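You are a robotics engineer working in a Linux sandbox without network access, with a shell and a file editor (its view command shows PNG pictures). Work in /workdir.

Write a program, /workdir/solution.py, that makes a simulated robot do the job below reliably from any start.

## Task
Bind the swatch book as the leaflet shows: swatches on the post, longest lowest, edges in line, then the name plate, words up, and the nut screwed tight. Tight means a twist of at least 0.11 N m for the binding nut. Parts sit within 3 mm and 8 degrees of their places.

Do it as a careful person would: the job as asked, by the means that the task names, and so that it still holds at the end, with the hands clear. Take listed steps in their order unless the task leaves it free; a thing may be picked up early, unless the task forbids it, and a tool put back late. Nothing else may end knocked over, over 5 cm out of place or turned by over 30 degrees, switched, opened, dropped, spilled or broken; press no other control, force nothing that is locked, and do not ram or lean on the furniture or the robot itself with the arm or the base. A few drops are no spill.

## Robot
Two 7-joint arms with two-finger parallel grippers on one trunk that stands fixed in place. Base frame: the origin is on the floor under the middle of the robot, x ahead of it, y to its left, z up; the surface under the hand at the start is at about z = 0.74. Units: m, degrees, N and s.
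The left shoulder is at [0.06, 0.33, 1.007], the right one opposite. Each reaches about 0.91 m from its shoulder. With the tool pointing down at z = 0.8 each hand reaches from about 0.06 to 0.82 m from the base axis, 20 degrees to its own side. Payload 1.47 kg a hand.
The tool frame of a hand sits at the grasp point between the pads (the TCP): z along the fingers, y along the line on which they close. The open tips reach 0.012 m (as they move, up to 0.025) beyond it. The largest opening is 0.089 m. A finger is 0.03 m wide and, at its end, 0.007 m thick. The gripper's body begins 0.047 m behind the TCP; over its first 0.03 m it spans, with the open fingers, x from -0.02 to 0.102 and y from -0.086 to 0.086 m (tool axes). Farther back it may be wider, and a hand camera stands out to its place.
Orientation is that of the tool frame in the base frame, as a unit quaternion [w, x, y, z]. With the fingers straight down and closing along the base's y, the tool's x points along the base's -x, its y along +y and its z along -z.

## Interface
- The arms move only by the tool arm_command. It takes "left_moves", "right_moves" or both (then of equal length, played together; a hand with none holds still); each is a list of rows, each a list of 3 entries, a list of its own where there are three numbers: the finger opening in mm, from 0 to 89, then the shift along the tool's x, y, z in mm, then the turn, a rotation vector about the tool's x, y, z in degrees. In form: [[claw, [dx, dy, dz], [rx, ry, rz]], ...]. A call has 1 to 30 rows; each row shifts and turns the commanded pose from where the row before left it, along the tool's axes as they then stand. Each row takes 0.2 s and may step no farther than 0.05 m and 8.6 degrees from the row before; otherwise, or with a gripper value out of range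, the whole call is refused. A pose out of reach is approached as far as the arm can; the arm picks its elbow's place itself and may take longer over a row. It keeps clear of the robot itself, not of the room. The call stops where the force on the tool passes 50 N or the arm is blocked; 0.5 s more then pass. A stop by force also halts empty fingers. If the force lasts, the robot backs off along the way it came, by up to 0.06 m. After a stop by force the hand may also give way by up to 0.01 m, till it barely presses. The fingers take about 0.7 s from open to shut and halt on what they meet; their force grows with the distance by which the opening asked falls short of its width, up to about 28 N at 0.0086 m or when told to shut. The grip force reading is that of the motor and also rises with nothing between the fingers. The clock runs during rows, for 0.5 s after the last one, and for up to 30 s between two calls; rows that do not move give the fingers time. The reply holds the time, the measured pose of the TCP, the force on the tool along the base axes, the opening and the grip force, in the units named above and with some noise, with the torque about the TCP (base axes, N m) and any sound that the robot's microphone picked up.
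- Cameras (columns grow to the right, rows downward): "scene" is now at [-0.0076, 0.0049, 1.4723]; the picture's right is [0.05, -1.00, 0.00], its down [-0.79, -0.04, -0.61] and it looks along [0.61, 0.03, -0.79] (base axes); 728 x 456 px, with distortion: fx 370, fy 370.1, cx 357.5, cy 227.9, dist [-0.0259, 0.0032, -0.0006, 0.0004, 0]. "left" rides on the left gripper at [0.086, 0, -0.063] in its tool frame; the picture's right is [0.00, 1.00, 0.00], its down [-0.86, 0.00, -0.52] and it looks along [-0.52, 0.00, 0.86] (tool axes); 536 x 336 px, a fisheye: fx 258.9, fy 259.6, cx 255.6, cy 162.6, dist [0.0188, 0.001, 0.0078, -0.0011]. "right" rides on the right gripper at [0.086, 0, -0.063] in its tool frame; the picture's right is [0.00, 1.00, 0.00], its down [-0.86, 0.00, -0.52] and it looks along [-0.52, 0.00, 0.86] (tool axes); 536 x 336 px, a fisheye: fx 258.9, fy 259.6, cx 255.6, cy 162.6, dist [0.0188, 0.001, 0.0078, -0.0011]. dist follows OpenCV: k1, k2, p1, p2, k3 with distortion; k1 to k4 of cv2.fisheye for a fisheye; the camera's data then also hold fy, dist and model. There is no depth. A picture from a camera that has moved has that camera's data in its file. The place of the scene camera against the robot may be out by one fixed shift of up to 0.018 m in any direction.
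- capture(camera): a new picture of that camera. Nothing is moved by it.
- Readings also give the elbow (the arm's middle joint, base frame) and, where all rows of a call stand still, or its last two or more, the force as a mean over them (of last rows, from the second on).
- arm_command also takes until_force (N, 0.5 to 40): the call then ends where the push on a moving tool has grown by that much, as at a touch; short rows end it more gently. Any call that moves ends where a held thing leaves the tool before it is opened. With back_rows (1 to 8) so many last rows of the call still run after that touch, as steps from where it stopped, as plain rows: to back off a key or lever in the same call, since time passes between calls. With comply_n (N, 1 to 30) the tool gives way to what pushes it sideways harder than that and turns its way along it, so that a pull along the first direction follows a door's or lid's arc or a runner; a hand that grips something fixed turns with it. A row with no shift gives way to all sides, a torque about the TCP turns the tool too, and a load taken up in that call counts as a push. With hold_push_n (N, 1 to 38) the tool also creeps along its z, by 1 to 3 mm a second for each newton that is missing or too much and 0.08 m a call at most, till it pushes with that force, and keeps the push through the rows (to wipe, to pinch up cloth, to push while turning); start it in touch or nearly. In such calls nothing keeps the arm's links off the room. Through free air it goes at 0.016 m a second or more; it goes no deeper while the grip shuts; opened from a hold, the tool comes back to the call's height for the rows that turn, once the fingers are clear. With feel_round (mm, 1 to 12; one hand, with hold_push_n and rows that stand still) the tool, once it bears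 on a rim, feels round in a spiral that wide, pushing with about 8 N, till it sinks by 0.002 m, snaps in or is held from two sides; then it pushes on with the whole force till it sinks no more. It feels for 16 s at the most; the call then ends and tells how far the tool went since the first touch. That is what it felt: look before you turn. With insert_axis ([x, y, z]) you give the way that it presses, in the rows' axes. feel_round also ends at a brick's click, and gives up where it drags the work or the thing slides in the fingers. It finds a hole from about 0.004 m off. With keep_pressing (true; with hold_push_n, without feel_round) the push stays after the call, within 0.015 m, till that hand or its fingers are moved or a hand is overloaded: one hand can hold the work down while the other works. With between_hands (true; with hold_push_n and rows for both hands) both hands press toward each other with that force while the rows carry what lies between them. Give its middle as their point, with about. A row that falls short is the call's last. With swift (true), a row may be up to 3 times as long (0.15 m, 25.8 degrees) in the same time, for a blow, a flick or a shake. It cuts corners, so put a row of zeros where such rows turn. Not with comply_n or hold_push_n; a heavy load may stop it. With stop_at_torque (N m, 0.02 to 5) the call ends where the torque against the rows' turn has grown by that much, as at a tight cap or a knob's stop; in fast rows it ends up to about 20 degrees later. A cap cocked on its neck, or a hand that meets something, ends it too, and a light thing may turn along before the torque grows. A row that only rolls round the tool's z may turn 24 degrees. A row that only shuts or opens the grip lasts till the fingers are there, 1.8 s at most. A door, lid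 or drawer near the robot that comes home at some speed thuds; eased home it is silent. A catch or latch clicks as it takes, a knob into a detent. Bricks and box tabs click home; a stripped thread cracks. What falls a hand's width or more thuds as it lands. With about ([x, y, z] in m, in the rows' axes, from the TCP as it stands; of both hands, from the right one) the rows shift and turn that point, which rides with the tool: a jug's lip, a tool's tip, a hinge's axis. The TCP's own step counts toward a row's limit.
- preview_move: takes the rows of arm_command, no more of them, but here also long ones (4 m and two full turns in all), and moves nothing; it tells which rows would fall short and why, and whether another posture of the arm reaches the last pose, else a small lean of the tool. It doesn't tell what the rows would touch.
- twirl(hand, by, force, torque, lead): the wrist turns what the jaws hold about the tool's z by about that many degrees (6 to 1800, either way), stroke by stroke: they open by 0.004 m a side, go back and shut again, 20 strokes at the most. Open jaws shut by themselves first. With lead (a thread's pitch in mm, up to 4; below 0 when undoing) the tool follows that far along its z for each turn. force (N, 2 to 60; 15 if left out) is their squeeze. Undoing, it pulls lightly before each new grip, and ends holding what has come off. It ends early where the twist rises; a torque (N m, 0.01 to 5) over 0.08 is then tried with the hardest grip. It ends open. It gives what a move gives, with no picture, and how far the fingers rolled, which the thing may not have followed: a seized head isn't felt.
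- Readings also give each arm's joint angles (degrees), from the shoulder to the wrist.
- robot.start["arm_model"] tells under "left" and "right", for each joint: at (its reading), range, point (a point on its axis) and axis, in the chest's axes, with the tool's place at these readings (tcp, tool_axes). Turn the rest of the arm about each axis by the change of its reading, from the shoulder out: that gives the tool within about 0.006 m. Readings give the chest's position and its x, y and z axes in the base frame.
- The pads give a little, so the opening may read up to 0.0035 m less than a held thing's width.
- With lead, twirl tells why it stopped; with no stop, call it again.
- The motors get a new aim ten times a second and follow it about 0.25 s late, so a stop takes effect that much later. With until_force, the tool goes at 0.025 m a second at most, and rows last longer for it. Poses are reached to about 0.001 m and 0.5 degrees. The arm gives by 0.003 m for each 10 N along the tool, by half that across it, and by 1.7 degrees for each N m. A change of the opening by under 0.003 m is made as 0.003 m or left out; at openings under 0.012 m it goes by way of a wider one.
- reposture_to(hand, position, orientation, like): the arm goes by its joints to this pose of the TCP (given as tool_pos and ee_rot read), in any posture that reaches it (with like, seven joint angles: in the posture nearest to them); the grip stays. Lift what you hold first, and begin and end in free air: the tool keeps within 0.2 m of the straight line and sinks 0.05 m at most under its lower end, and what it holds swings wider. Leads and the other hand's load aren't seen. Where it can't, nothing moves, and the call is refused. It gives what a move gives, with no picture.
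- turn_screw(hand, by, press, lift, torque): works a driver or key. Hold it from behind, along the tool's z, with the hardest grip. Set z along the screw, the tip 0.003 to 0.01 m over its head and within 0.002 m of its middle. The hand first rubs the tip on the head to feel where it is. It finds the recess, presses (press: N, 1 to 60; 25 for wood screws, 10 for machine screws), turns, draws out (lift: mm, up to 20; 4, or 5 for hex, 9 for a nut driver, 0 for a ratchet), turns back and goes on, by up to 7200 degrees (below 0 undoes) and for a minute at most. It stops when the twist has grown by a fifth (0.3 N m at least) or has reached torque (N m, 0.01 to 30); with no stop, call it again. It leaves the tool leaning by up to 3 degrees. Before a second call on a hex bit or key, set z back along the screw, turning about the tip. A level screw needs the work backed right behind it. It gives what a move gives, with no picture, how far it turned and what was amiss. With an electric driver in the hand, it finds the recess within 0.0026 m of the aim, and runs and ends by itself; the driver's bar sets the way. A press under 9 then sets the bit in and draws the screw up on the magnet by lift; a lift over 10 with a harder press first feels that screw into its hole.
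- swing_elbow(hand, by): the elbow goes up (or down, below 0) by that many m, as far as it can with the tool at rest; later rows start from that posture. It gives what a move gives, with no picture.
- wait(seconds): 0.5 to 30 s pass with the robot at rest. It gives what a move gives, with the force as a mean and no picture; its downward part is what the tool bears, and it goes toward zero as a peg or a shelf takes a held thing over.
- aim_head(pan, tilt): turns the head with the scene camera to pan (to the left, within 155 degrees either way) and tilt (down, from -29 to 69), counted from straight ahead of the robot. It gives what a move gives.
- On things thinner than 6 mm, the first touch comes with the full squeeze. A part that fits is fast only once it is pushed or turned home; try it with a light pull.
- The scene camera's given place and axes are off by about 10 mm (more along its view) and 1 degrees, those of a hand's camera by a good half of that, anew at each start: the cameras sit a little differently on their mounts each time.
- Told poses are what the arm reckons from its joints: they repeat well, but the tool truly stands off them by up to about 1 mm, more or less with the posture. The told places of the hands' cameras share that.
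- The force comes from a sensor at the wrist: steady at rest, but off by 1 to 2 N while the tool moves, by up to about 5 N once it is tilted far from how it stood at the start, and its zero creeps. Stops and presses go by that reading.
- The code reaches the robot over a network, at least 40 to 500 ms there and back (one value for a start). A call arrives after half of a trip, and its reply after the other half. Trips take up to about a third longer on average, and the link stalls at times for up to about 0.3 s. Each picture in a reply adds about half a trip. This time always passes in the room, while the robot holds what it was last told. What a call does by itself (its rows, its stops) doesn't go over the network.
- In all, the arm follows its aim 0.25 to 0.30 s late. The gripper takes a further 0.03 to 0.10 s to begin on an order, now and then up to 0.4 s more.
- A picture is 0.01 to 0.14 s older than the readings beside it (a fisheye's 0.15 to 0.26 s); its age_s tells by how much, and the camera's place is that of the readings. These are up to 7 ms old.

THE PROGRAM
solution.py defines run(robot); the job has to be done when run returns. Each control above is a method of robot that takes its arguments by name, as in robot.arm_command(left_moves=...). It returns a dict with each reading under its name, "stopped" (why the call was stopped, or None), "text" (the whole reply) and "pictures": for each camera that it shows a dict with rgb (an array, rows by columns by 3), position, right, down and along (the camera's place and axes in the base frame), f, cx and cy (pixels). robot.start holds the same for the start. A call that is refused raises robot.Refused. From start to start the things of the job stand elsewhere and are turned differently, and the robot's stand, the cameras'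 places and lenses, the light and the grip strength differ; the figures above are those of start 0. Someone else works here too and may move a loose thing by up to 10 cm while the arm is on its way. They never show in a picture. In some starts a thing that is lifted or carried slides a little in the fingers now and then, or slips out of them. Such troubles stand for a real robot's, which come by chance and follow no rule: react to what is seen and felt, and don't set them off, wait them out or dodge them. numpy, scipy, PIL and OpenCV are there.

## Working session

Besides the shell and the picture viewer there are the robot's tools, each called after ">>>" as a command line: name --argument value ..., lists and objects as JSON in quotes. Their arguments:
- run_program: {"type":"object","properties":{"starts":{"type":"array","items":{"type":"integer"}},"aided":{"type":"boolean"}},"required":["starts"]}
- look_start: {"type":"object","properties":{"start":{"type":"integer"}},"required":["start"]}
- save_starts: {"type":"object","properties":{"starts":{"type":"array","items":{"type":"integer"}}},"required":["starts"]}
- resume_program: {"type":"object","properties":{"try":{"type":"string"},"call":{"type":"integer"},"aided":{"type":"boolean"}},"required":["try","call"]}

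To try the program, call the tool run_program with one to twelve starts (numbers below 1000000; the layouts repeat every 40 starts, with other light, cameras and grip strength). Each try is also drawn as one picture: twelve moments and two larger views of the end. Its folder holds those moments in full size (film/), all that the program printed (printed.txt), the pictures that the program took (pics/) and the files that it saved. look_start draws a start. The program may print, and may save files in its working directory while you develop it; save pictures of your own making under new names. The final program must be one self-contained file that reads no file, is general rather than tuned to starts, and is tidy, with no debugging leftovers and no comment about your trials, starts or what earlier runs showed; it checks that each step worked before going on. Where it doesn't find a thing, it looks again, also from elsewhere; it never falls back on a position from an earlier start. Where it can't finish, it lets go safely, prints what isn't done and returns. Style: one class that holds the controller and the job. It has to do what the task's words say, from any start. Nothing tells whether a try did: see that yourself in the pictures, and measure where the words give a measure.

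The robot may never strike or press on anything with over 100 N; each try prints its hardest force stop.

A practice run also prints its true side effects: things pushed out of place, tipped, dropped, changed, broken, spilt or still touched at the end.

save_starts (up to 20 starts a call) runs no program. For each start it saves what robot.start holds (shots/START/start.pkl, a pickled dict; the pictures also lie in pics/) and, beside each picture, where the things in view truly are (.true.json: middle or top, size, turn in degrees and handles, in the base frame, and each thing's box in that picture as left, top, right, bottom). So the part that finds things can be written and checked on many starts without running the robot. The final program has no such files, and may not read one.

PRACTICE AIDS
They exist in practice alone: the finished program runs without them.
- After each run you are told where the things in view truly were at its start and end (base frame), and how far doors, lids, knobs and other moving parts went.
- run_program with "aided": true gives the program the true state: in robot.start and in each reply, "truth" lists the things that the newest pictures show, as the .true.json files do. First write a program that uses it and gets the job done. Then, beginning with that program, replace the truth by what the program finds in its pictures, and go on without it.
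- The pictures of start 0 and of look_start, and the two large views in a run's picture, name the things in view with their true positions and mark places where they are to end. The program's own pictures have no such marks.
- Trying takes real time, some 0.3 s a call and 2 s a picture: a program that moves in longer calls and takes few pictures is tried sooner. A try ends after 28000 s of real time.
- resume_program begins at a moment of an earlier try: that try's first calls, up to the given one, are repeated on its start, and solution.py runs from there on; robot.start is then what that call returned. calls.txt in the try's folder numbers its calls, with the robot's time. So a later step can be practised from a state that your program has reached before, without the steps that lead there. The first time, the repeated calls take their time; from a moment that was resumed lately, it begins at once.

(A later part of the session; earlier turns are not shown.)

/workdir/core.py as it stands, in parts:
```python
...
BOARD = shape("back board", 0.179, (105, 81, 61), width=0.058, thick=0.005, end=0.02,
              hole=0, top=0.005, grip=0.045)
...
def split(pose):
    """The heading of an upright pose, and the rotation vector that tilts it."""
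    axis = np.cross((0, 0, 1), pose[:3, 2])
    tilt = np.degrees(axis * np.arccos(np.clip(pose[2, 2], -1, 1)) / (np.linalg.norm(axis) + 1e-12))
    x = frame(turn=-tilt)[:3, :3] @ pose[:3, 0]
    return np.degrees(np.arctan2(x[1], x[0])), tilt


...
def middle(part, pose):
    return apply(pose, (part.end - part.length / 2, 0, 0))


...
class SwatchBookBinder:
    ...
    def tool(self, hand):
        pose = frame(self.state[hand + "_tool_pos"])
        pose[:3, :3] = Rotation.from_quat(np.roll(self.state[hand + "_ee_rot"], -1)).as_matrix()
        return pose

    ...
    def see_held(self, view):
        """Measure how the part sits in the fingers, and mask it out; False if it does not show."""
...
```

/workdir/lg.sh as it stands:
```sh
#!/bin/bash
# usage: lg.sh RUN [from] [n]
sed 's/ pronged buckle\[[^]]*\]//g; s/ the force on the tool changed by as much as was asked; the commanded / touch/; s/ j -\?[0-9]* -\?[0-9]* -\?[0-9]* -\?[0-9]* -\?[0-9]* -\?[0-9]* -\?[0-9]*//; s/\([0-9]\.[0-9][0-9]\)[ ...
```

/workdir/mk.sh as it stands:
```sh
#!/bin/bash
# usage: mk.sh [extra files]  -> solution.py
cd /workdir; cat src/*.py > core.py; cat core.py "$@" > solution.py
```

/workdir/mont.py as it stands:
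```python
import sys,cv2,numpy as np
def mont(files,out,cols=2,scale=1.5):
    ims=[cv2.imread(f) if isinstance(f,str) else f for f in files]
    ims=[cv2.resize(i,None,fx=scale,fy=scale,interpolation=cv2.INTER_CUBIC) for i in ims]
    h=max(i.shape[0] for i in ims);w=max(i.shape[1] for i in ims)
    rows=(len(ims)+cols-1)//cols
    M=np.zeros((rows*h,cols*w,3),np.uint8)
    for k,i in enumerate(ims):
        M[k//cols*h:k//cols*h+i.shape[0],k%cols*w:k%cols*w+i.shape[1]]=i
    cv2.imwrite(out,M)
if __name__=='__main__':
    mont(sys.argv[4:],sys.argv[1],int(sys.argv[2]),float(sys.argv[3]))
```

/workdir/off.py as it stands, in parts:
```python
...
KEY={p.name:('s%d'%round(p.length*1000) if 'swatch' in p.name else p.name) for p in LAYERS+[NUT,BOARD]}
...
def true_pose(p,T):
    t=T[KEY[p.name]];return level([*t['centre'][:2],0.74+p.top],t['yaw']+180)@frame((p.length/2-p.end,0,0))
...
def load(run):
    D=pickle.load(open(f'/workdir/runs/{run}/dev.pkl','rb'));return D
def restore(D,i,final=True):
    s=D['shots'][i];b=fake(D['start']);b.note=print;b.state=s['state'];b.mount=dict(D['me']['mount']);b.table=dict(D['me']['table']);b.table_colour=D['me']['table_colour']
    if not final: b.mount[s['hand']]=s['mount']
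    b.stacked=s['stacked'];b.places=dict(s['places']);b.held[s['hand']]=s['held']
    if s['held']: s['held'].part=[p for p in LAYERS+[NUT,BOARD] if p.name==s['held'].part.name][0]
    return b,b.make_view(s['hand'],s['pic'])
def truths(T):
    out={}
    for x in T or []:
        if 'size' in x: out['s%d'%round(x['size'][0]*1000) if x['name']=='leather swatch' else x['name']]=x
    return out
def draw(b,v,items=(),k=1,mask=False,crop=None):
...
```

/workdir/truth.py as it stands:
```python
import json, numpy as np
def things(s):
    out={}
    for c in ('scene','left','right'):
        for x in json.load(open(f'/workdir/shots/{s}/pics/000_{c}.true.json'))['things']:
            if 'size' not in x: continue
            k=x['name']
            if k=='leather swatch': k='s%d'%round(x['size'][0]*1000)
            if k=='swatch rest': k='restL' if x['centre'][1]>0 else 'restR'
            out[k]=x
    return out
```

```bash
cd /workdir && ./mk.sh; ./lg.sh 033_start52 462 30 | head -22; python3 - <<'EOF'
from off import *
ims=[]
for run,i in (('033_start55',15),('033_start52',41),('033_start52',44)):
    D=load(run);b,v=restore(D,i);b.note=print;b.see_held(v)
    T=truths(D['shots'][i]['truth']);h=b.held[v.hand]
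    t=true_pose(BOARD,T);top=np.r_[t[:2,3],0.784]
    im=draw(b,v,[(h.part,v.tool@h.pose)],k=2,crop=(150,20,370,320));ims.append(np.clip(im*1.5,0,255).astype(np.uint8))
    print(T.get(KEY[h.part.name]), middle(h.part,v.tool@h.pose))
cv2.imwrite('v/a.png',np.hstack(ims))
EOF
```

```text
463 look 40 right run/add/pick
463 seen name plate [ 0.72 -0.44 -1.71] -0.0417 [1.   0.88 1.   0.81 0.65] True
468 at pick [0.12 0.02 0.4 ] [-15.   0.] 0 bites [6. 6.]
470 gripped name plate 0.05 17.0 [14.64  0.15 17.36] [0.2, -0.1, 0.0] height 0.06
476 look 41 right run/add/thread name plate[553, -48, 803, -76, 1]
476 held [-0.36 -0.56 -0.08] [1.   0.   0.18 0.06 1.  ]
476 SLID? 0.61 0.69 [12.2   0.61 20.12] [ 0.12 -6.69 -0.04]
476 post [ 0.6 -0.3] 71.28 0.8486 [158.   128.25  59.52]
481 hover [0.41 0.15 7.26]
483 stop right lower  touch F [0.2, -0.3, 0.4] p [0.5404, 0.0108, 0.8046]
483 through -1.3563 [ 0.41 -0.15  5.36] [0.2, -0.3, 0.4]
485 look 42 right run/add/thread
485 held [-0.2  -0.03 -0.11] [1.   0.   0.13 0.33 1.  ]
485 SLID? 0.66 0.72 [12.23  0.72 20.  ] [-0.34 -6.74 -0.05]
485 post [-0.3   0.15] 70.23 0.844 [159.08 129.74  61.12]
490 hover [ 0.07 -0.07  6.27]
492 stop right lower  touch F [0.2, 0.0, 0.5] p [0.5398, 0.0119, 0.804]
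492 through -0.5872 [0.25 0.55 4.59] [0.2, 0.0, 0.5]
494 look 43 right run/add/thread
494 held [-0.08  0.08 -0.1 ] [1.   0.   0.17 0.17 1.  ]
494 SLID? 0.63 0.70 [12.02  0.59 19.72] [-0.65  0.51 -0.04]
494 post [ 0.15 -0.3 ] 69.92 0.8455 [154.1  125.32  57.17]
held [-0.87  0.06  0.26] [1.   1.   0.   1.   0.95]
{'name': 'leather swatch', 'centre': [0.608, -0.004, 0.806], 'size': [0.154, 0.05, 0.003], 'yaw': 69.0, 'tilt': 1, 'foot_top_z': [0.803, 0.808]} [ 0.61 -0.    0.81]
held [-0.36 -0.56 -0.08] [1.   0.   0.18 0.06 1.  ]
SLID? 0.6128683 0.6961232 [12.2   0.61 20.12] [ 0.12 -6.69 -0.04]
{'name': 'name plate', 'centre': [0.553, -0.048, 0.803], 'size': [0.049, 0.05, 0.004], 'yaw': -76.0, 'tilt': 1, 'foot_top_z': [0.8, 0.805]} [ 0.55 -0.05  0.8 ]
held [-0.05 -0.   -0.13] [1.   0.   0.14 0.25 1.  ]
SLID? 0.65004295 0.73333335 [12.51  0.64 19.31] [-0.95  0.16 -0.03]
{'name': 'name plate', 'centre': [0.554, -0.05, 0.803], 'size': [0.049, 0.05, 0.004], 'yaw': -75.0, 'tilt': 1, 'foot_top_z': [0.8, 0.805]} [ 0.55 -0.05  0.8 ]
```

View /workdir/v/a.png

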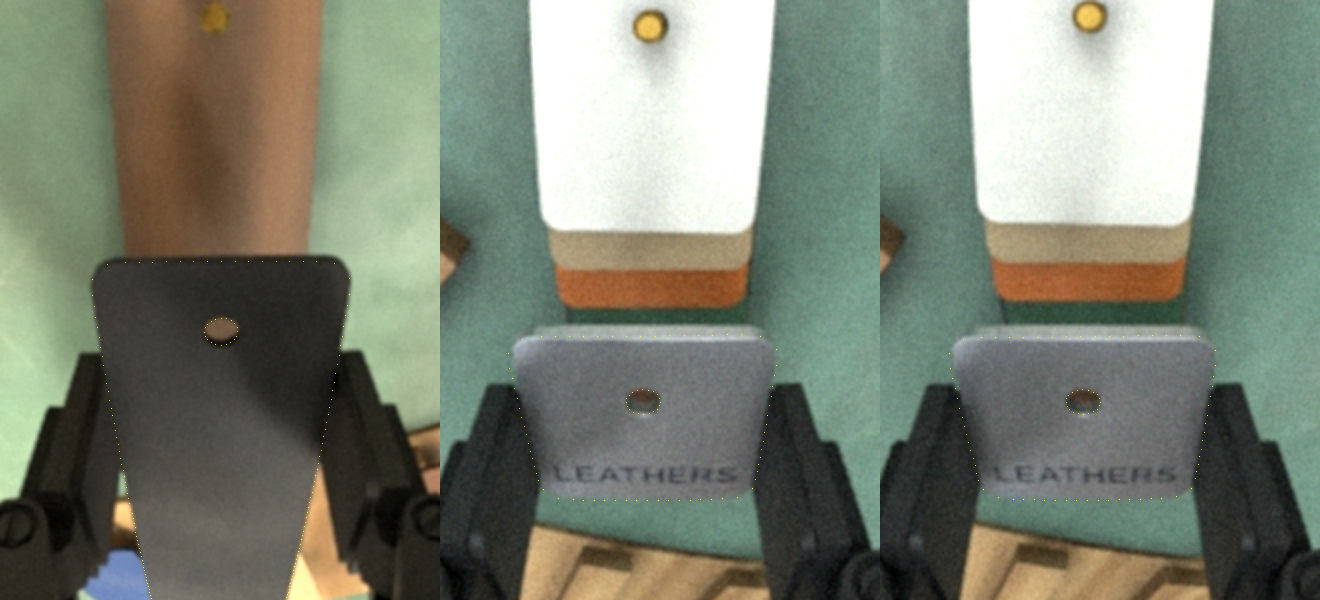

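```bash
cd /workdir && python3 - <<'EOF'
import glob,re,collections
import numpy as np
cnt=collections.defaultdict(list);posts=collections.defaultdict(list)
for f in sorted(glob.glob('runs/03[123]*/dev.txt')+glob.glob('runs/028*/dev.txt')):
    part=None;seq=[]
    for l in open(f):
        w=l.split()
        if w[1]=='gripped': part=w[2];seq=[]
        if w[1]=='post': posts[part].append(float(l.split(']')[1].split()[0]))
        if w[1]=='through': seq.append(float(w[2])>3)
        if w[1] in('threaded','THREAD') and seq:
            cnt[part].append(len(seq))
            if len(seq)>1 or not seq[-1]: print(f[5:16],part,seq)
print({k:(len(v),sum(x>1 for x in v)) for k,v in cnt.items()})
for k,v in posts.items(): print(k,np.round(sorted(v)[:12]))
EOF
```

```text
031_start8/ green [False, False, False, True]
032_start49 brown [False, True]
032_start51 green [False, True]
032_start52 green [False, True]
033_start52 brown [False, True]
033_start52 white [False, True]
033_start52 name [False, False, False, False]
033_start52 name [False, False, True]
033_start64 tan [False, True]
{'black': (25, 0), 'brown': (25, 2), 'red': (25, 0), 'blue': (25, 0), 'green': (25, 3), 'orange': (25, 0), 'tan': (25, 1), 'white': (25, 1), 'name': (26, 2), 'binding': (25, 0)}
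black [ 0. 10. 11. 11. 11. 11. 11. 12. 13. 20. 49. 50.]
brown [31. 38. 40. 44. 46. 48. 54. 54. 57. 58. 59. 61.]
red [17. 27. 46. 47. 52. 71. 78. 81. 81. 83. 89. 90.]
blue [26. 40. 41. 45. 46. 46. 48. 54. 55. 55. 56. 58.]
green [35. 44. 44. 47. 50. 54. 62. 62. 63. 64. 65. 66.]
orange [22. 35. 47. 52. 53. 57. 72. 77. 77. 80. 86. 88.]
tan [21. 22. 39. 44. 45. 50. 51. 56. 58. 58. 61. 62.]
white [27. 36. 44. 46. 47. 56. 71. 73. 76. 78. 78. 80.]
name [49. 64. 65. 65. 68. 68. 69. 69. 70. 70. 71. 72.]
binding [ 37.  67.  70.  99. 101. 102. 128. 129. 130. 136. 142. 143.]
```

```bash
cd /workdir && ./lg.sh 033_start60 720 12; awk '$2>735' runs/033_start60/calls.txt | head -30 | tr '\n' ';'; cat res.py
```

```text
724 stroke False [-0.1 -0.4 -0.1] [0.9, 0.9, -0.2] [0.06, -0.08, -0.01] [-2.4, -1.2, 10.7] -4.5
732 stroke False [-0.6 -0.  -1. ] [-2.7, 1.6, 3.1] [0.06, -0.03, 0.03] [-1.9, -0.9, 10.1] -4.1
741 stop left screw  the torque grew by the amount asked; the commanded pose is now the me F [-0.7, 0.0, -0.2] p [0.5846, 0.1083, 0.8028]
741 stroke True [-0.1  0.8  0.1] [-0.7, 0.0, -0.2] [0.03, -0.02, -0.08] [-1.8, -0.6, 10.0] 142.8
770 twists [ 0.    0.   -0.03  0.    0.12  0.08  0.1   0.13  0.07 -0.08  0.13  0.12  0.08  0.03  0.1   0.1 ]
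780 look 45 left bind/inspect/look_at binding nut[585, 108, 779, -114, 0]
780 seen back board [ 1.3   0.54 -0.08] 0.136 [1.   0.94 1.   0.59 0.  ] True
780 nut [-0.57 -0.33  0.34] [1. 1. 1. 1. 1.] 0.7983
780 line black swatch 1 41.3531 31.5856
780 line brown swatch -1 41.6424 36.8982
780 line red swatch 1 45.0387 34.4806
780 line blue swatch 1 45.038 34.8981
357 737.0 s arm_command;358 738.1 s arm_command;359 739.6 s arm_command;360 741.0 s arm_command;361 742.5 s arm_command;362 743.7 s arm_command;363 745.2 s arm_command;364 747.0 s arm_command;365 748.7 s arm_command;366 750.4 s arm_command;367 752.2 s arm_command;368 753.9 s arm_command;369 755.6 s arm_command;370 757.4 s arm_command;371 759.1 s arm_command;372 760.8 s arm_command;373 762.6 s arm_command;374 764.3 s arm_command;375 766.1 s arm_command;376 767.8 s arm_command;377 769.6 s arm_command;378 771.1 s arm_command;379 772.4 s arm_command;380 773.9 s arm_command;381 777.3 s arm_command;382 779.8 s arm_command;383 780.2 s capture;384 782.4 s arm_command;385 786.1 s arm_command;386 787.7 s arm_command;"usage: res.py RUN SHOT body.py -> solution.py that restores the state at that shot; prints the call number"
import sys,pickle,subprocess,numpy as np
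run,i,body=sys.argv[1],int(sys.argv[2]),sys.argv[3]
D=pickle.load(open(f'/workdir/runs/{run}/dev.pkl','rb'));s=D['shots'][i];me=D['me']
L=lambda d:'{'+','.join(f'{k!r}:np.array({np.asarray(v).tolist()})' for k,v in d.items())+'}'
h=s['held'];hand=s['hand']
code=f'''
def restored(robot):
    class D2(Dev):
        def measure_arm(s,h): return Record(**{{k:np.array(v) for k,v in {({h:{k:np.asarray(v).tolist() for k,v in a.__dict__.items()} for h,a in me['arms'].items()})!r}[h].items()}})
        def told_mount(s,h): return {L(me['mount'])}[h]
    if 'left_tool_pos' not in robot.start: robot.start.update(robot.wait(seconds=0.5))
    b=D2(robot);b.table={ {k:float(v) for k,v in me['table'].items()} };b.table_colour={L(me['table_colour'])};b.places={L(s['places'])};b.stacked={s['stacked']}
    b.fixtures=[np.array(f) for f in {[f.tolist() for f in me['fixtures']]}];b.area=np.array({None if me['area'] is None else me['area'].tolist()});b.book_place=b.places[BOARD.name] if {me['book_place'] is not None and 'bring_book' not in s['tag'] and 'bring_book/pick' not in s['tag']} else None
    b.homes={L(me.get('homes',{}))};b.far={float(me.get('far',0.8))}
    if not b.homes: b.fixtures=[];b.map_work_space()
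'''
if h: code+=f"    part=[p for p in LAYERS+[NUT,BOARD] if p.name=={h.part.name!r}][0];b.held[{hand!r}]=Record(part=part,width={h.width},ready=True,height={h.height},pose=np.array({h.pose.tolist()}));b.claw[{hand!r}]=part.width-0.006\n"
code+='    return b\n'
open('/workdir/v/restored.py','w').write(code)
subprocess.run(['/workdir/mk.sh','dev.py','v/restored.py',body])
calls=[l.split() for l in open(f'/workdir/runs/{run}/calls.txt') if 'capture' in l]
print('call',int(calls[len(calls)-len(D['shots'])+i][0])-1,'hand',hand,s['tag'],'stacked',s['stacked'])
```

```bash
cd /workdir; wc -l src/*; cat src/10_head.py src/20_arm.py
```

```text
  203 src/10_head.py
  172 src/20_arm.py
  361 src/30_eye.py
  269 src/40_survey.py
  481 src/50_job.py
 1486 total
"""Bind the leather swatch book: swatches on the post, longest lowest, then name plate and nut.

All lengths are in m and all angles in degrees. A pose is a 4 x 4 matrix in the base frame.
A part's own frame lies on its top face in the middle of its hole (the board's: at the foot
of its post), with x toward the near end and z up. The direction of x is its heading.
"""
import itertools
from contextlib import suppress
from types import SimpleNamespace as Record

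import cv2
import numpy as np
from scipy import ndimage
from scipy.spatial.transform import Rotation


def shape(name, length, colour, width=0.05, thick=0.0029, end=0.016, corner=0.006,
          hole=0.0067, top=0.0198, grip=0.025, shiny=False):
    """A flat part. end and grip: from its hole to its near end and back to where it is gripped;
    top: its height where it is laid out."""
    return Record(name=name, length=length, colour=np.array(colour, float), width=width, thick=thick,
                  end=end, corner=corner, hole=hole, top=top, grip=grip, shiny=shiny)


SWATCHES = [
    shape("black swatch", 0.154, (52, 52, 52)),
    shape("brown swatch", 0.141, (106, 76, 58)),
    shape("red swatch", 0.128, (136, 55, 54)),
    shape("blue swatch", 0.115, (62, 79, 115)),
    shape("green swatch", 0.102, (78, 105, 78)),
    shape("orange swatch", 0.089, (183, 104, 50)),
    shape("tan swatch", 0.076, (175, 150, 110)),
    shape("white swatch", 0.063, (203, 196, 179)),
]
PLATE = shape("name plate", 0.049, (177, 179, 174), thick=0.004, grip=0.015, shiny=True)
NUT = shape("binding nut", 0.0245, (150, 117, 52), width=0.0245, thick=0.0127, end=0.01225,
            corner=0.01225, hole=0.0062, top=0.0127, grip=0, shiny=True)
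BOARD = shape("back board", 0.179, (105, 81, 61), width=0.058, thick=0.005, end=0.02,
              hole=0, top=0.005, grip=0.045)
LABEL = shape("label", 0.014, (215, 210, 190), width=0.047, thick=0, end=-0.143, corner=0.001, hole=0)
POST = Record(top=0.044, pitch=0.001, colour=np.array((190, 150, 60.0)))
REST = shape("share of a swatch rest", 0.157, (0, 0, 0), width=0.08, end=0.0785, top=0.005)
RAIL = shape("rail under a swatch", 0.144, (0, 0, 0), width=0.026, end=0.072, top=0.017)
BLOCK = shape("block under the plate", 0.06, (0, 0, 0), width=0.026, end=0.03, top=0.016)
LAYERS = SWATCHES + [PLATE]
PARTS = LAYERS + [NUT, BOARD]
TIGHT = 0.11             # N m
ALLOWED = Record(shift=0.003, turn=8)
MAP = Record(corner=(0.1, -0.6), cell=0.002, size=(450, 600))

HANDS = {"left": 1, "right": -1}
# How far the finger tips stand beyond the TCP, by the opening.
TIP_REACH = ((0, 0.023, 0.03, 0.05, 0.06, 0.07, 0.089),
             (0.0244, 0.0252, 0.025, 0.0229, 0.0212, 0.0189, 0.0124))
WIDE_OPEN = 0.089
CAMERA_TIP = (0.102, 0, -0.047)     # the hand's outermost point, in the tool frame
CARRY_HEIGHT = 0.06      # of the finger tips over the table: clear of the post
FACE_DOWN = np.diag([1.0, -1, -1, 1])
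STILL = np.zeros((2, 3))


def frame(position=(0, 0, 0), turn=(0, 0, 0)):
    """The pose with this position and this rotation vector."""
    pose = np.eye(4)
    pose[:3, :3] = Rotation.from_rotvec(turn, degrees=True).as_matrix()
    pose[:3, 3] = position
    return pose


def level(position, heading):
    return frame(position, (0, 0, heading))


def apply(pose, points):
    return np.asarray(points) @ pose[:3, :3].T + pose[:3, 3]


def raised(pose, by):
    return frame((0, 0, by)) @ pose


def turn_of(pose):
    return Rotation.from_matrix(pose[:3, :3]).as_rotvec(degrees=True)


def split(pose):
    """The heading of an upright pose, and the rotation vector that tilts it."""
    axis = np.cross((0, 0, 1), pose[:3, 2])
    tilt = np.degrees(axis * np.arccos(np.clip(pose[2, 2], -1, 1)) / (np.linalg.norm(axis) + 1e-12))
    x = frame(turn=-tilt)[:3, :3] @ pose[:3, 0]
    return np.degrees(np.arctan2(x[1], x[0])), tilt


def heading_of(pose):
    return split(pose)[0]


def tilt_of(pose):
    return np.linalg.norm(split(pose)[1])


def wrap(angle):
    return (angle + 180) % 360 - 180


def apart(a, b):
    """The distance of two poses, seen from above."""
    return np.linalg.norm(a[:2, 3] - b[:2, 3])


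def middle(part, pose):
    return apply(pose, (part.end - part.length / 2, 0, 0))


def footprint(part, margin=0.0):
    """Points all over a part's top face, in its own frame."""
    xs = np.linspace(part.end - part.length - margin, part.end + margin, 2 + int(part.length / 0.015))
    return np.array([(x, y, 0) for x in xs for y in np.linspace(-1, 1, 5) * (part.width / 2 + margin)])


def centred(part, pose, change):
    """The pose after a change about the part's middle, in its own axes."""
    centre = frame((part.end - part.length / 2, 0, 0))
    return pose @ centre @ change @ np.linalg.inv(centre)


def finger_room(part, grip):
    """Points that the open fingers cover beside a part, so far behind its hole."""
    return np.array([(x - grip, side * (part.width / 2 + y), 0)
                     for x in (-0.015, 0, 0.015) for y in (0.007, 0.015) for side in (1, -1)])


def tip_reach(opening):
    return np.interp(opening, *TIP_REACH)


def finger_tips(tool, opening):
    """The two inner corners of each finger's tip."""
    return apply(tool, [[(x, side * opening / 2, tip_reach(opening)) for x in (-0.015, 0.015)] for side in (1, -1)])


def soles(tool, width, margin=0.0005):
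    """Points under the finger tips, all along their way from open to shut on this width."""
    return apply(tool, [(x * (0.015 + margin), side * (width / 2 + y), tip_reach(width + 2 * max(0, y - 0.007)))
                        for x in (-1, 0, 1) for y in (0, 0.007, 0.013 + margin) for side in (1, -1)])


def cells(points):
    """The rows and the columns of the map's cells under points."""
    index = np.clip(np.round((points[..., :2] - MAP.corner) / MAP.cell), 0, np.subtract(MAP.size, 1))
    return tuple(np.moveaxis(index.astype(np.int32), -1, 0))


def paint(image, points, value):
    """Fill the part of a map that these points span."""
    cv2.fillConvexPoly(image, cv2.convexHull(np.column_stack(cells(points)[::-1])), value)


def distinct(part, found, least):
    """Of (score, pose) pairs, the best at each place that scores over least; best first."""
    kept = []
    for score, pose in sorted(found, key=lambda item: -item[0]):
        if score > least and all(np.linalg.norm((middle(part, pose) - middle(part, other))[:2]) > 0.01
                                 for _, other in kept):
            kept.append((score, pose))
    return kept


def other_hand(hand):
    return "left" if hand == "right" else "right"


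def adjust(errors, values, weight, scale, rounds=4):
    """Least squares that disregard errors far over scale, for values expected within about 1."""
    unit = np.eye(len(values))
    for _ in range(rounds):
        error = errors(values)
        slopes = np.column_stack([(errors(values + 1e-3 * step) - error) / 1e-3 for step in unit])
        trust = weight / (1 + (error / scale) ** 2)
        values = values - np.linalg.solve(slopes.T @ (trust[:, None] * slopes) + unit,
                                          slopes.T @ (trust * error) + values)
    return values


class SwatchBookBinder:
    def __init__(self, robot):
        self.robot = robot
        self.state = robot.start
        self.arms = {hand: self.measure_arm(hand) for hand in HANDS}
        self.claw = {hand: self.opening(hand) for hand in HANDS}
        self.mount = {hand: self.told_mount(hand) for hand in HANDS}
        self.table = {hand: 0.74 for hand in HANDS}     # as each arm reckons it
        self.table_colour = {}
        self.fixtures = []                              # outlines of the rests, rails and block
        self.area = None                                # outline of the table's part that is in use
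        self.far = 0.8                                  # its greatest x: the leaflet stands behind
        self.places = {}                                # part name -> pose where last seen
        self.homes = {}                                 # part name -> pose where it can be laid down
        self.held = {hand: None for hand in HANDS}
        self.book_place = None                          # where the board was found to lie well
        self.stacked = 0                                # parts on the post
        self.misses = []                                # tool poses of the grasps that failed

    # ------------------------------------------------------------------ arms

    def measure_arm(self, hand):
        """The shoulder's place and the lengths that decide how far the hand reaches."""
        model = self.robot.start["arm_model"][hand]
        joints, tcp = np.array(model["point"]), np.array(model["tcp"])
        along = np.array(model["tool_axes"])[2]
        hand_length = (tcp - joints[5]) @ along
        return Record(
            shoulder=joints[1] + self.robot.start["chest position"],
            length=np.linalg.norm(joints[3] - joints[1]) + np.linalg.norm(joints[5] - joints[3]),
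            hand_length=hand_length,
            wrist_offset=np.linalg.norm(tcp - joints[5] - hand_length * along),
            wrist_sense=-np.sign(np.dot(model["axis"][6], along)))

    def tool(self, hand):
        pose = frame(self.state[hand + "_tool_pos"])
        pose[:3, :3] = Rotation.from_quat(np.roll(self.state[hand + "_ee_rot"], -1)).as_matrix()
        return pose

    def opening(self, hand):
        return self.state[hand + "_gripper_width"]

    def spare_reach(self, hand, tool):
        """How much farther than this pose the arm could stretch."""
        arm, along = self.arms[hand], tool[:3, 2]
        span = tool[:3, 3] - arm.hand_length * along - arm.shoulder
        across = np.linalg.norm(span - (span @ along) * along) - arm.wrist_offset
        return arm.length - np.hypot(across, span @ along)

    def bearing(self, hand, pose):
        """The direction from the shoulder to a pose, seen from above."""
        x, y = pose[:2, 3] - self.arms[hand].shoulder[:2]
        return np.degrees(np.arctan2(y, x))

    def nearest_hand(self, pose):
        return "left" if pose[1, 3] > 0 else "right"

    def within_reach(self, hand, tool, point, axis=None):
        """The tool leant about a point, and about an axis if given, till the arm reaches it."""
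        outward = -level((0, 0, 0), self.bearing(hand, tool))[:3, 1]
        axis = outward if axis is None else axis * np.copysign(1, axis @ outward)
        for lean in range(40):
            leant = frame(point, axis * lean) @ frame(-point) @ tool
            if self.spare_reach(hand, leant) > 0.012:
                return leant
        raise RuntimeError(f"the {hand} hand cannot reach {np.round(point, 2)}")

    def wrist_turn(self, hand, goal):
        """The change of heading to the goal, the way round that the wrist's range allows."""
        start, sense = self.tool(hand), self.arms[hand].wrist_sense
        turn = wrap(heading_of(goal @ FACE_DOWN) - heading_of(start @ FACE_DOWN))
        swing = wrap(self.bearing(hand, goal) - self.bearing(hand, start))
        wrist = self.state[hand + "_joint angles"][6] + sense * (turn - swing)
        if abs(wrist) > 180 and abs(turn - swing) > 5:
            turn -= 360 * sense * np.sign(wrist)
        return turn

    def send(self, hand, rows, **stops):
        """Play rows of (shift, turn); True if they ran to their end."""
        claw = float(min(89, 1000 * self.claw[hand]))
        rows = [[claw, [1000 * float(v) for v in shift], [float(v) for v in turn]]
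                for shift, turn in rows]
        for first in range(0, len(rows), 30):
            self.state = self.robot.arm_command(**{hand + "_moves": rows[first:first + 30]}, **stops)
            if self.state["stopped"]:
                return False
        return True

    def path(self, hand, goal, step):
        """The tool's poses on the straight way to the goal."""
        start = self.tool(hand)
        heading, tilt = split(start @ FACE_DOWN)
        turn, more_tilt = self.wrist_turn(hand, goal), split(goal @ FACE_DOWN)[1] - tilt
        way = goal[:3, 3] - start[:3, 3]
        count = int(max(np.linalg.norm(way) / step, np.hypot(turn, np.linalg.norm(more_tilt)) / 8)) + 1
        return [frame(start[:3, 3] + t * way, tilt + t * more_tilt)
                @ level((0, 0, 0), heading + t * turn) @ FACE_DOWN
                for t in np.linspace(0, 1, count + 1)]

    def move(self, hand, goal, step=0.035, still=0, **stops):
        """Go straight to the goal, then stand still for so many rows; False if stopped."""
        poses = self.path(hand, goal, step)
        steps = [np.linalg.inv(a) @ b for a, b in zip(poses, poses[1:])] + [np.eye(4)] * still
        return self.send(hand, [(s[:3, 3], turn_of(s)) for s in steps], **stops)

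    def shift(self, hand, way, step=0.035, still=0, **stops):
        """Shift the commanded pose by a vector in the base frame; False if stopped."""
        count = int(np.linalg.norm(way) / step) + 1
        part = self.tool(hand)[:3, :3].T @ way / count
        return self.send(hand, [(part, np.zeros(3))] * count + [STILL] * still, **stops)

    def set_claw(self, hand, opening):
        self.claw[hand] = opening
        return self.send(hand, [STILL] * 2)

    def miss(self, hand, goal):
        """How far the tool stands from the goal: distance and angle."""
        error = np.linalg.inv(goal) @ self.tool(hand)
        return np.linalg.norm(error[:3, 3]), np.linalg.norm(turn_of(error))

    def settle(self, hand, goal, point=(0, 0, 0)):
        """Come down to the goal, and again from a corrected place if a point of the tool misses.

        The joints' play stays the same only while the arm keeps moving the same way.
        """
        run_up = np.array([0, 0, 0.008])
        free = self.move(hand, raised(goal, run_up[2]))
        for attempt in range(4):
            free = free and self.shift(hand, -run_up, step=0.004, still=1)
            error = apply(goal, point) - apply(self.tool(hand), point)
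            if not free or np.linalg.norm(error[:2]) < 0.00045 or attempt == 3:
                return free
            free = self.shift(hand, run_up + 0.8 * error)

    def lower(self, hand, by, force=3, step=0.004):
        """Go straight down, gently; False if the hand or what it holds touched something."""
        return self.shift(hand, (0, 0, -by), step=step, until_force=force)

    def reposture(self, hand, goal):
        """Go to the goal by the joints, with the elbow up."""
        bearing, side = self.bearing(hand, goal), HANDS[hand]
        wrist = self.arms[hand].wrist_sense * wrap(heading_of(goal @ FACE_DOWN) - bearing)
        quaternion = np.roll(Rotation.from_matrix(goal[:3, :3]).as_quat(), 1)
        self.state = self.robot.reposture_to(
            hand=hand, position=goal[:3, 3].tolist(), orientation=quaternion.tolist(),
            like=[float(-side * bearing), 10, 0, 105, 0, 65, float(wrist)])

    def carrying_height(self, hand):
        """Of the TCP, so that the hand and what it holds pass over the things in their way."""
        over = self.held[hand].height if self.held[hand] else CARRY_HEIGHT
        return self.table[hand] + tip_reach(self.opening(hand)) + over

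    def rise(self, hand):
        """Lift the hand straight up to the carrying height."""
        short = self.carrying_height(hand) - self.tool(hand)[2, 3]
        return short < 0.003 or self.shift(hand, (0, 0, short), step=0.02)

    def travel(self, hand, goal, still=2):
        """Go to the goal over everything on the table; False if a held part slipped out."""
        other = other_hand(hand)
        if HANDS[other] * (self.tool(other)[1, 3] - goal[1, 3]) < 0.3:
            self.park(other)
        above = raised(goal, max(0, self.carrying_height(hand) - goal[2, 3]))
        ways = [above] if above[2, 3] - goal[2, 3] < 0.002 else [above, goal]
        free = self.rise(hand) and all(
            self.move(hand, pose, still=still * (pose is ways[-1])) for pose in ways)
        if not free and self.held[hand] and not self.is_holding(hand):
            return False
        distance, angle = self.miss(hand, goal)
        if distance > 0.005 or angle > 2:
            self.rise(hand)
            self.reposture(hand, raised(above, 0.05))
            self.move(hand, goal, still=still)
            distance, angle = self.miss(hand, goal)
            if distance > 0.005 or angle > 2:
                raise RuntimeError(f"the {hand} hand did not get to {np.round(goal[:3, 3], 3)}")
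        return True

    def park(self, hand):
        heading = heading_of(self.tool(hand) @ FACE_DOWN)
        goal = level((0.45, 0.46 * HANDS[hand], self.table[hand] + 0.2), np.clip(heading, -120, 120))
        self.rise(hand)
        self.move(hand, goal @ FACE_DOWN, step=0.045)
        if abs(self.state[hand + "_joint angles"][2]) > 30 and not self.held[hand]:
            self.reposture(hand, goal @ FACE_DOWN)

    def is_holding(self, hand):
        """Whether the fingers, asked to shut further, stand on the held part."""
        self.set_claw(hand, self.claw[hand])
        return abs(self.opening(hand) - self.held[hand].width) < 0.0025
```

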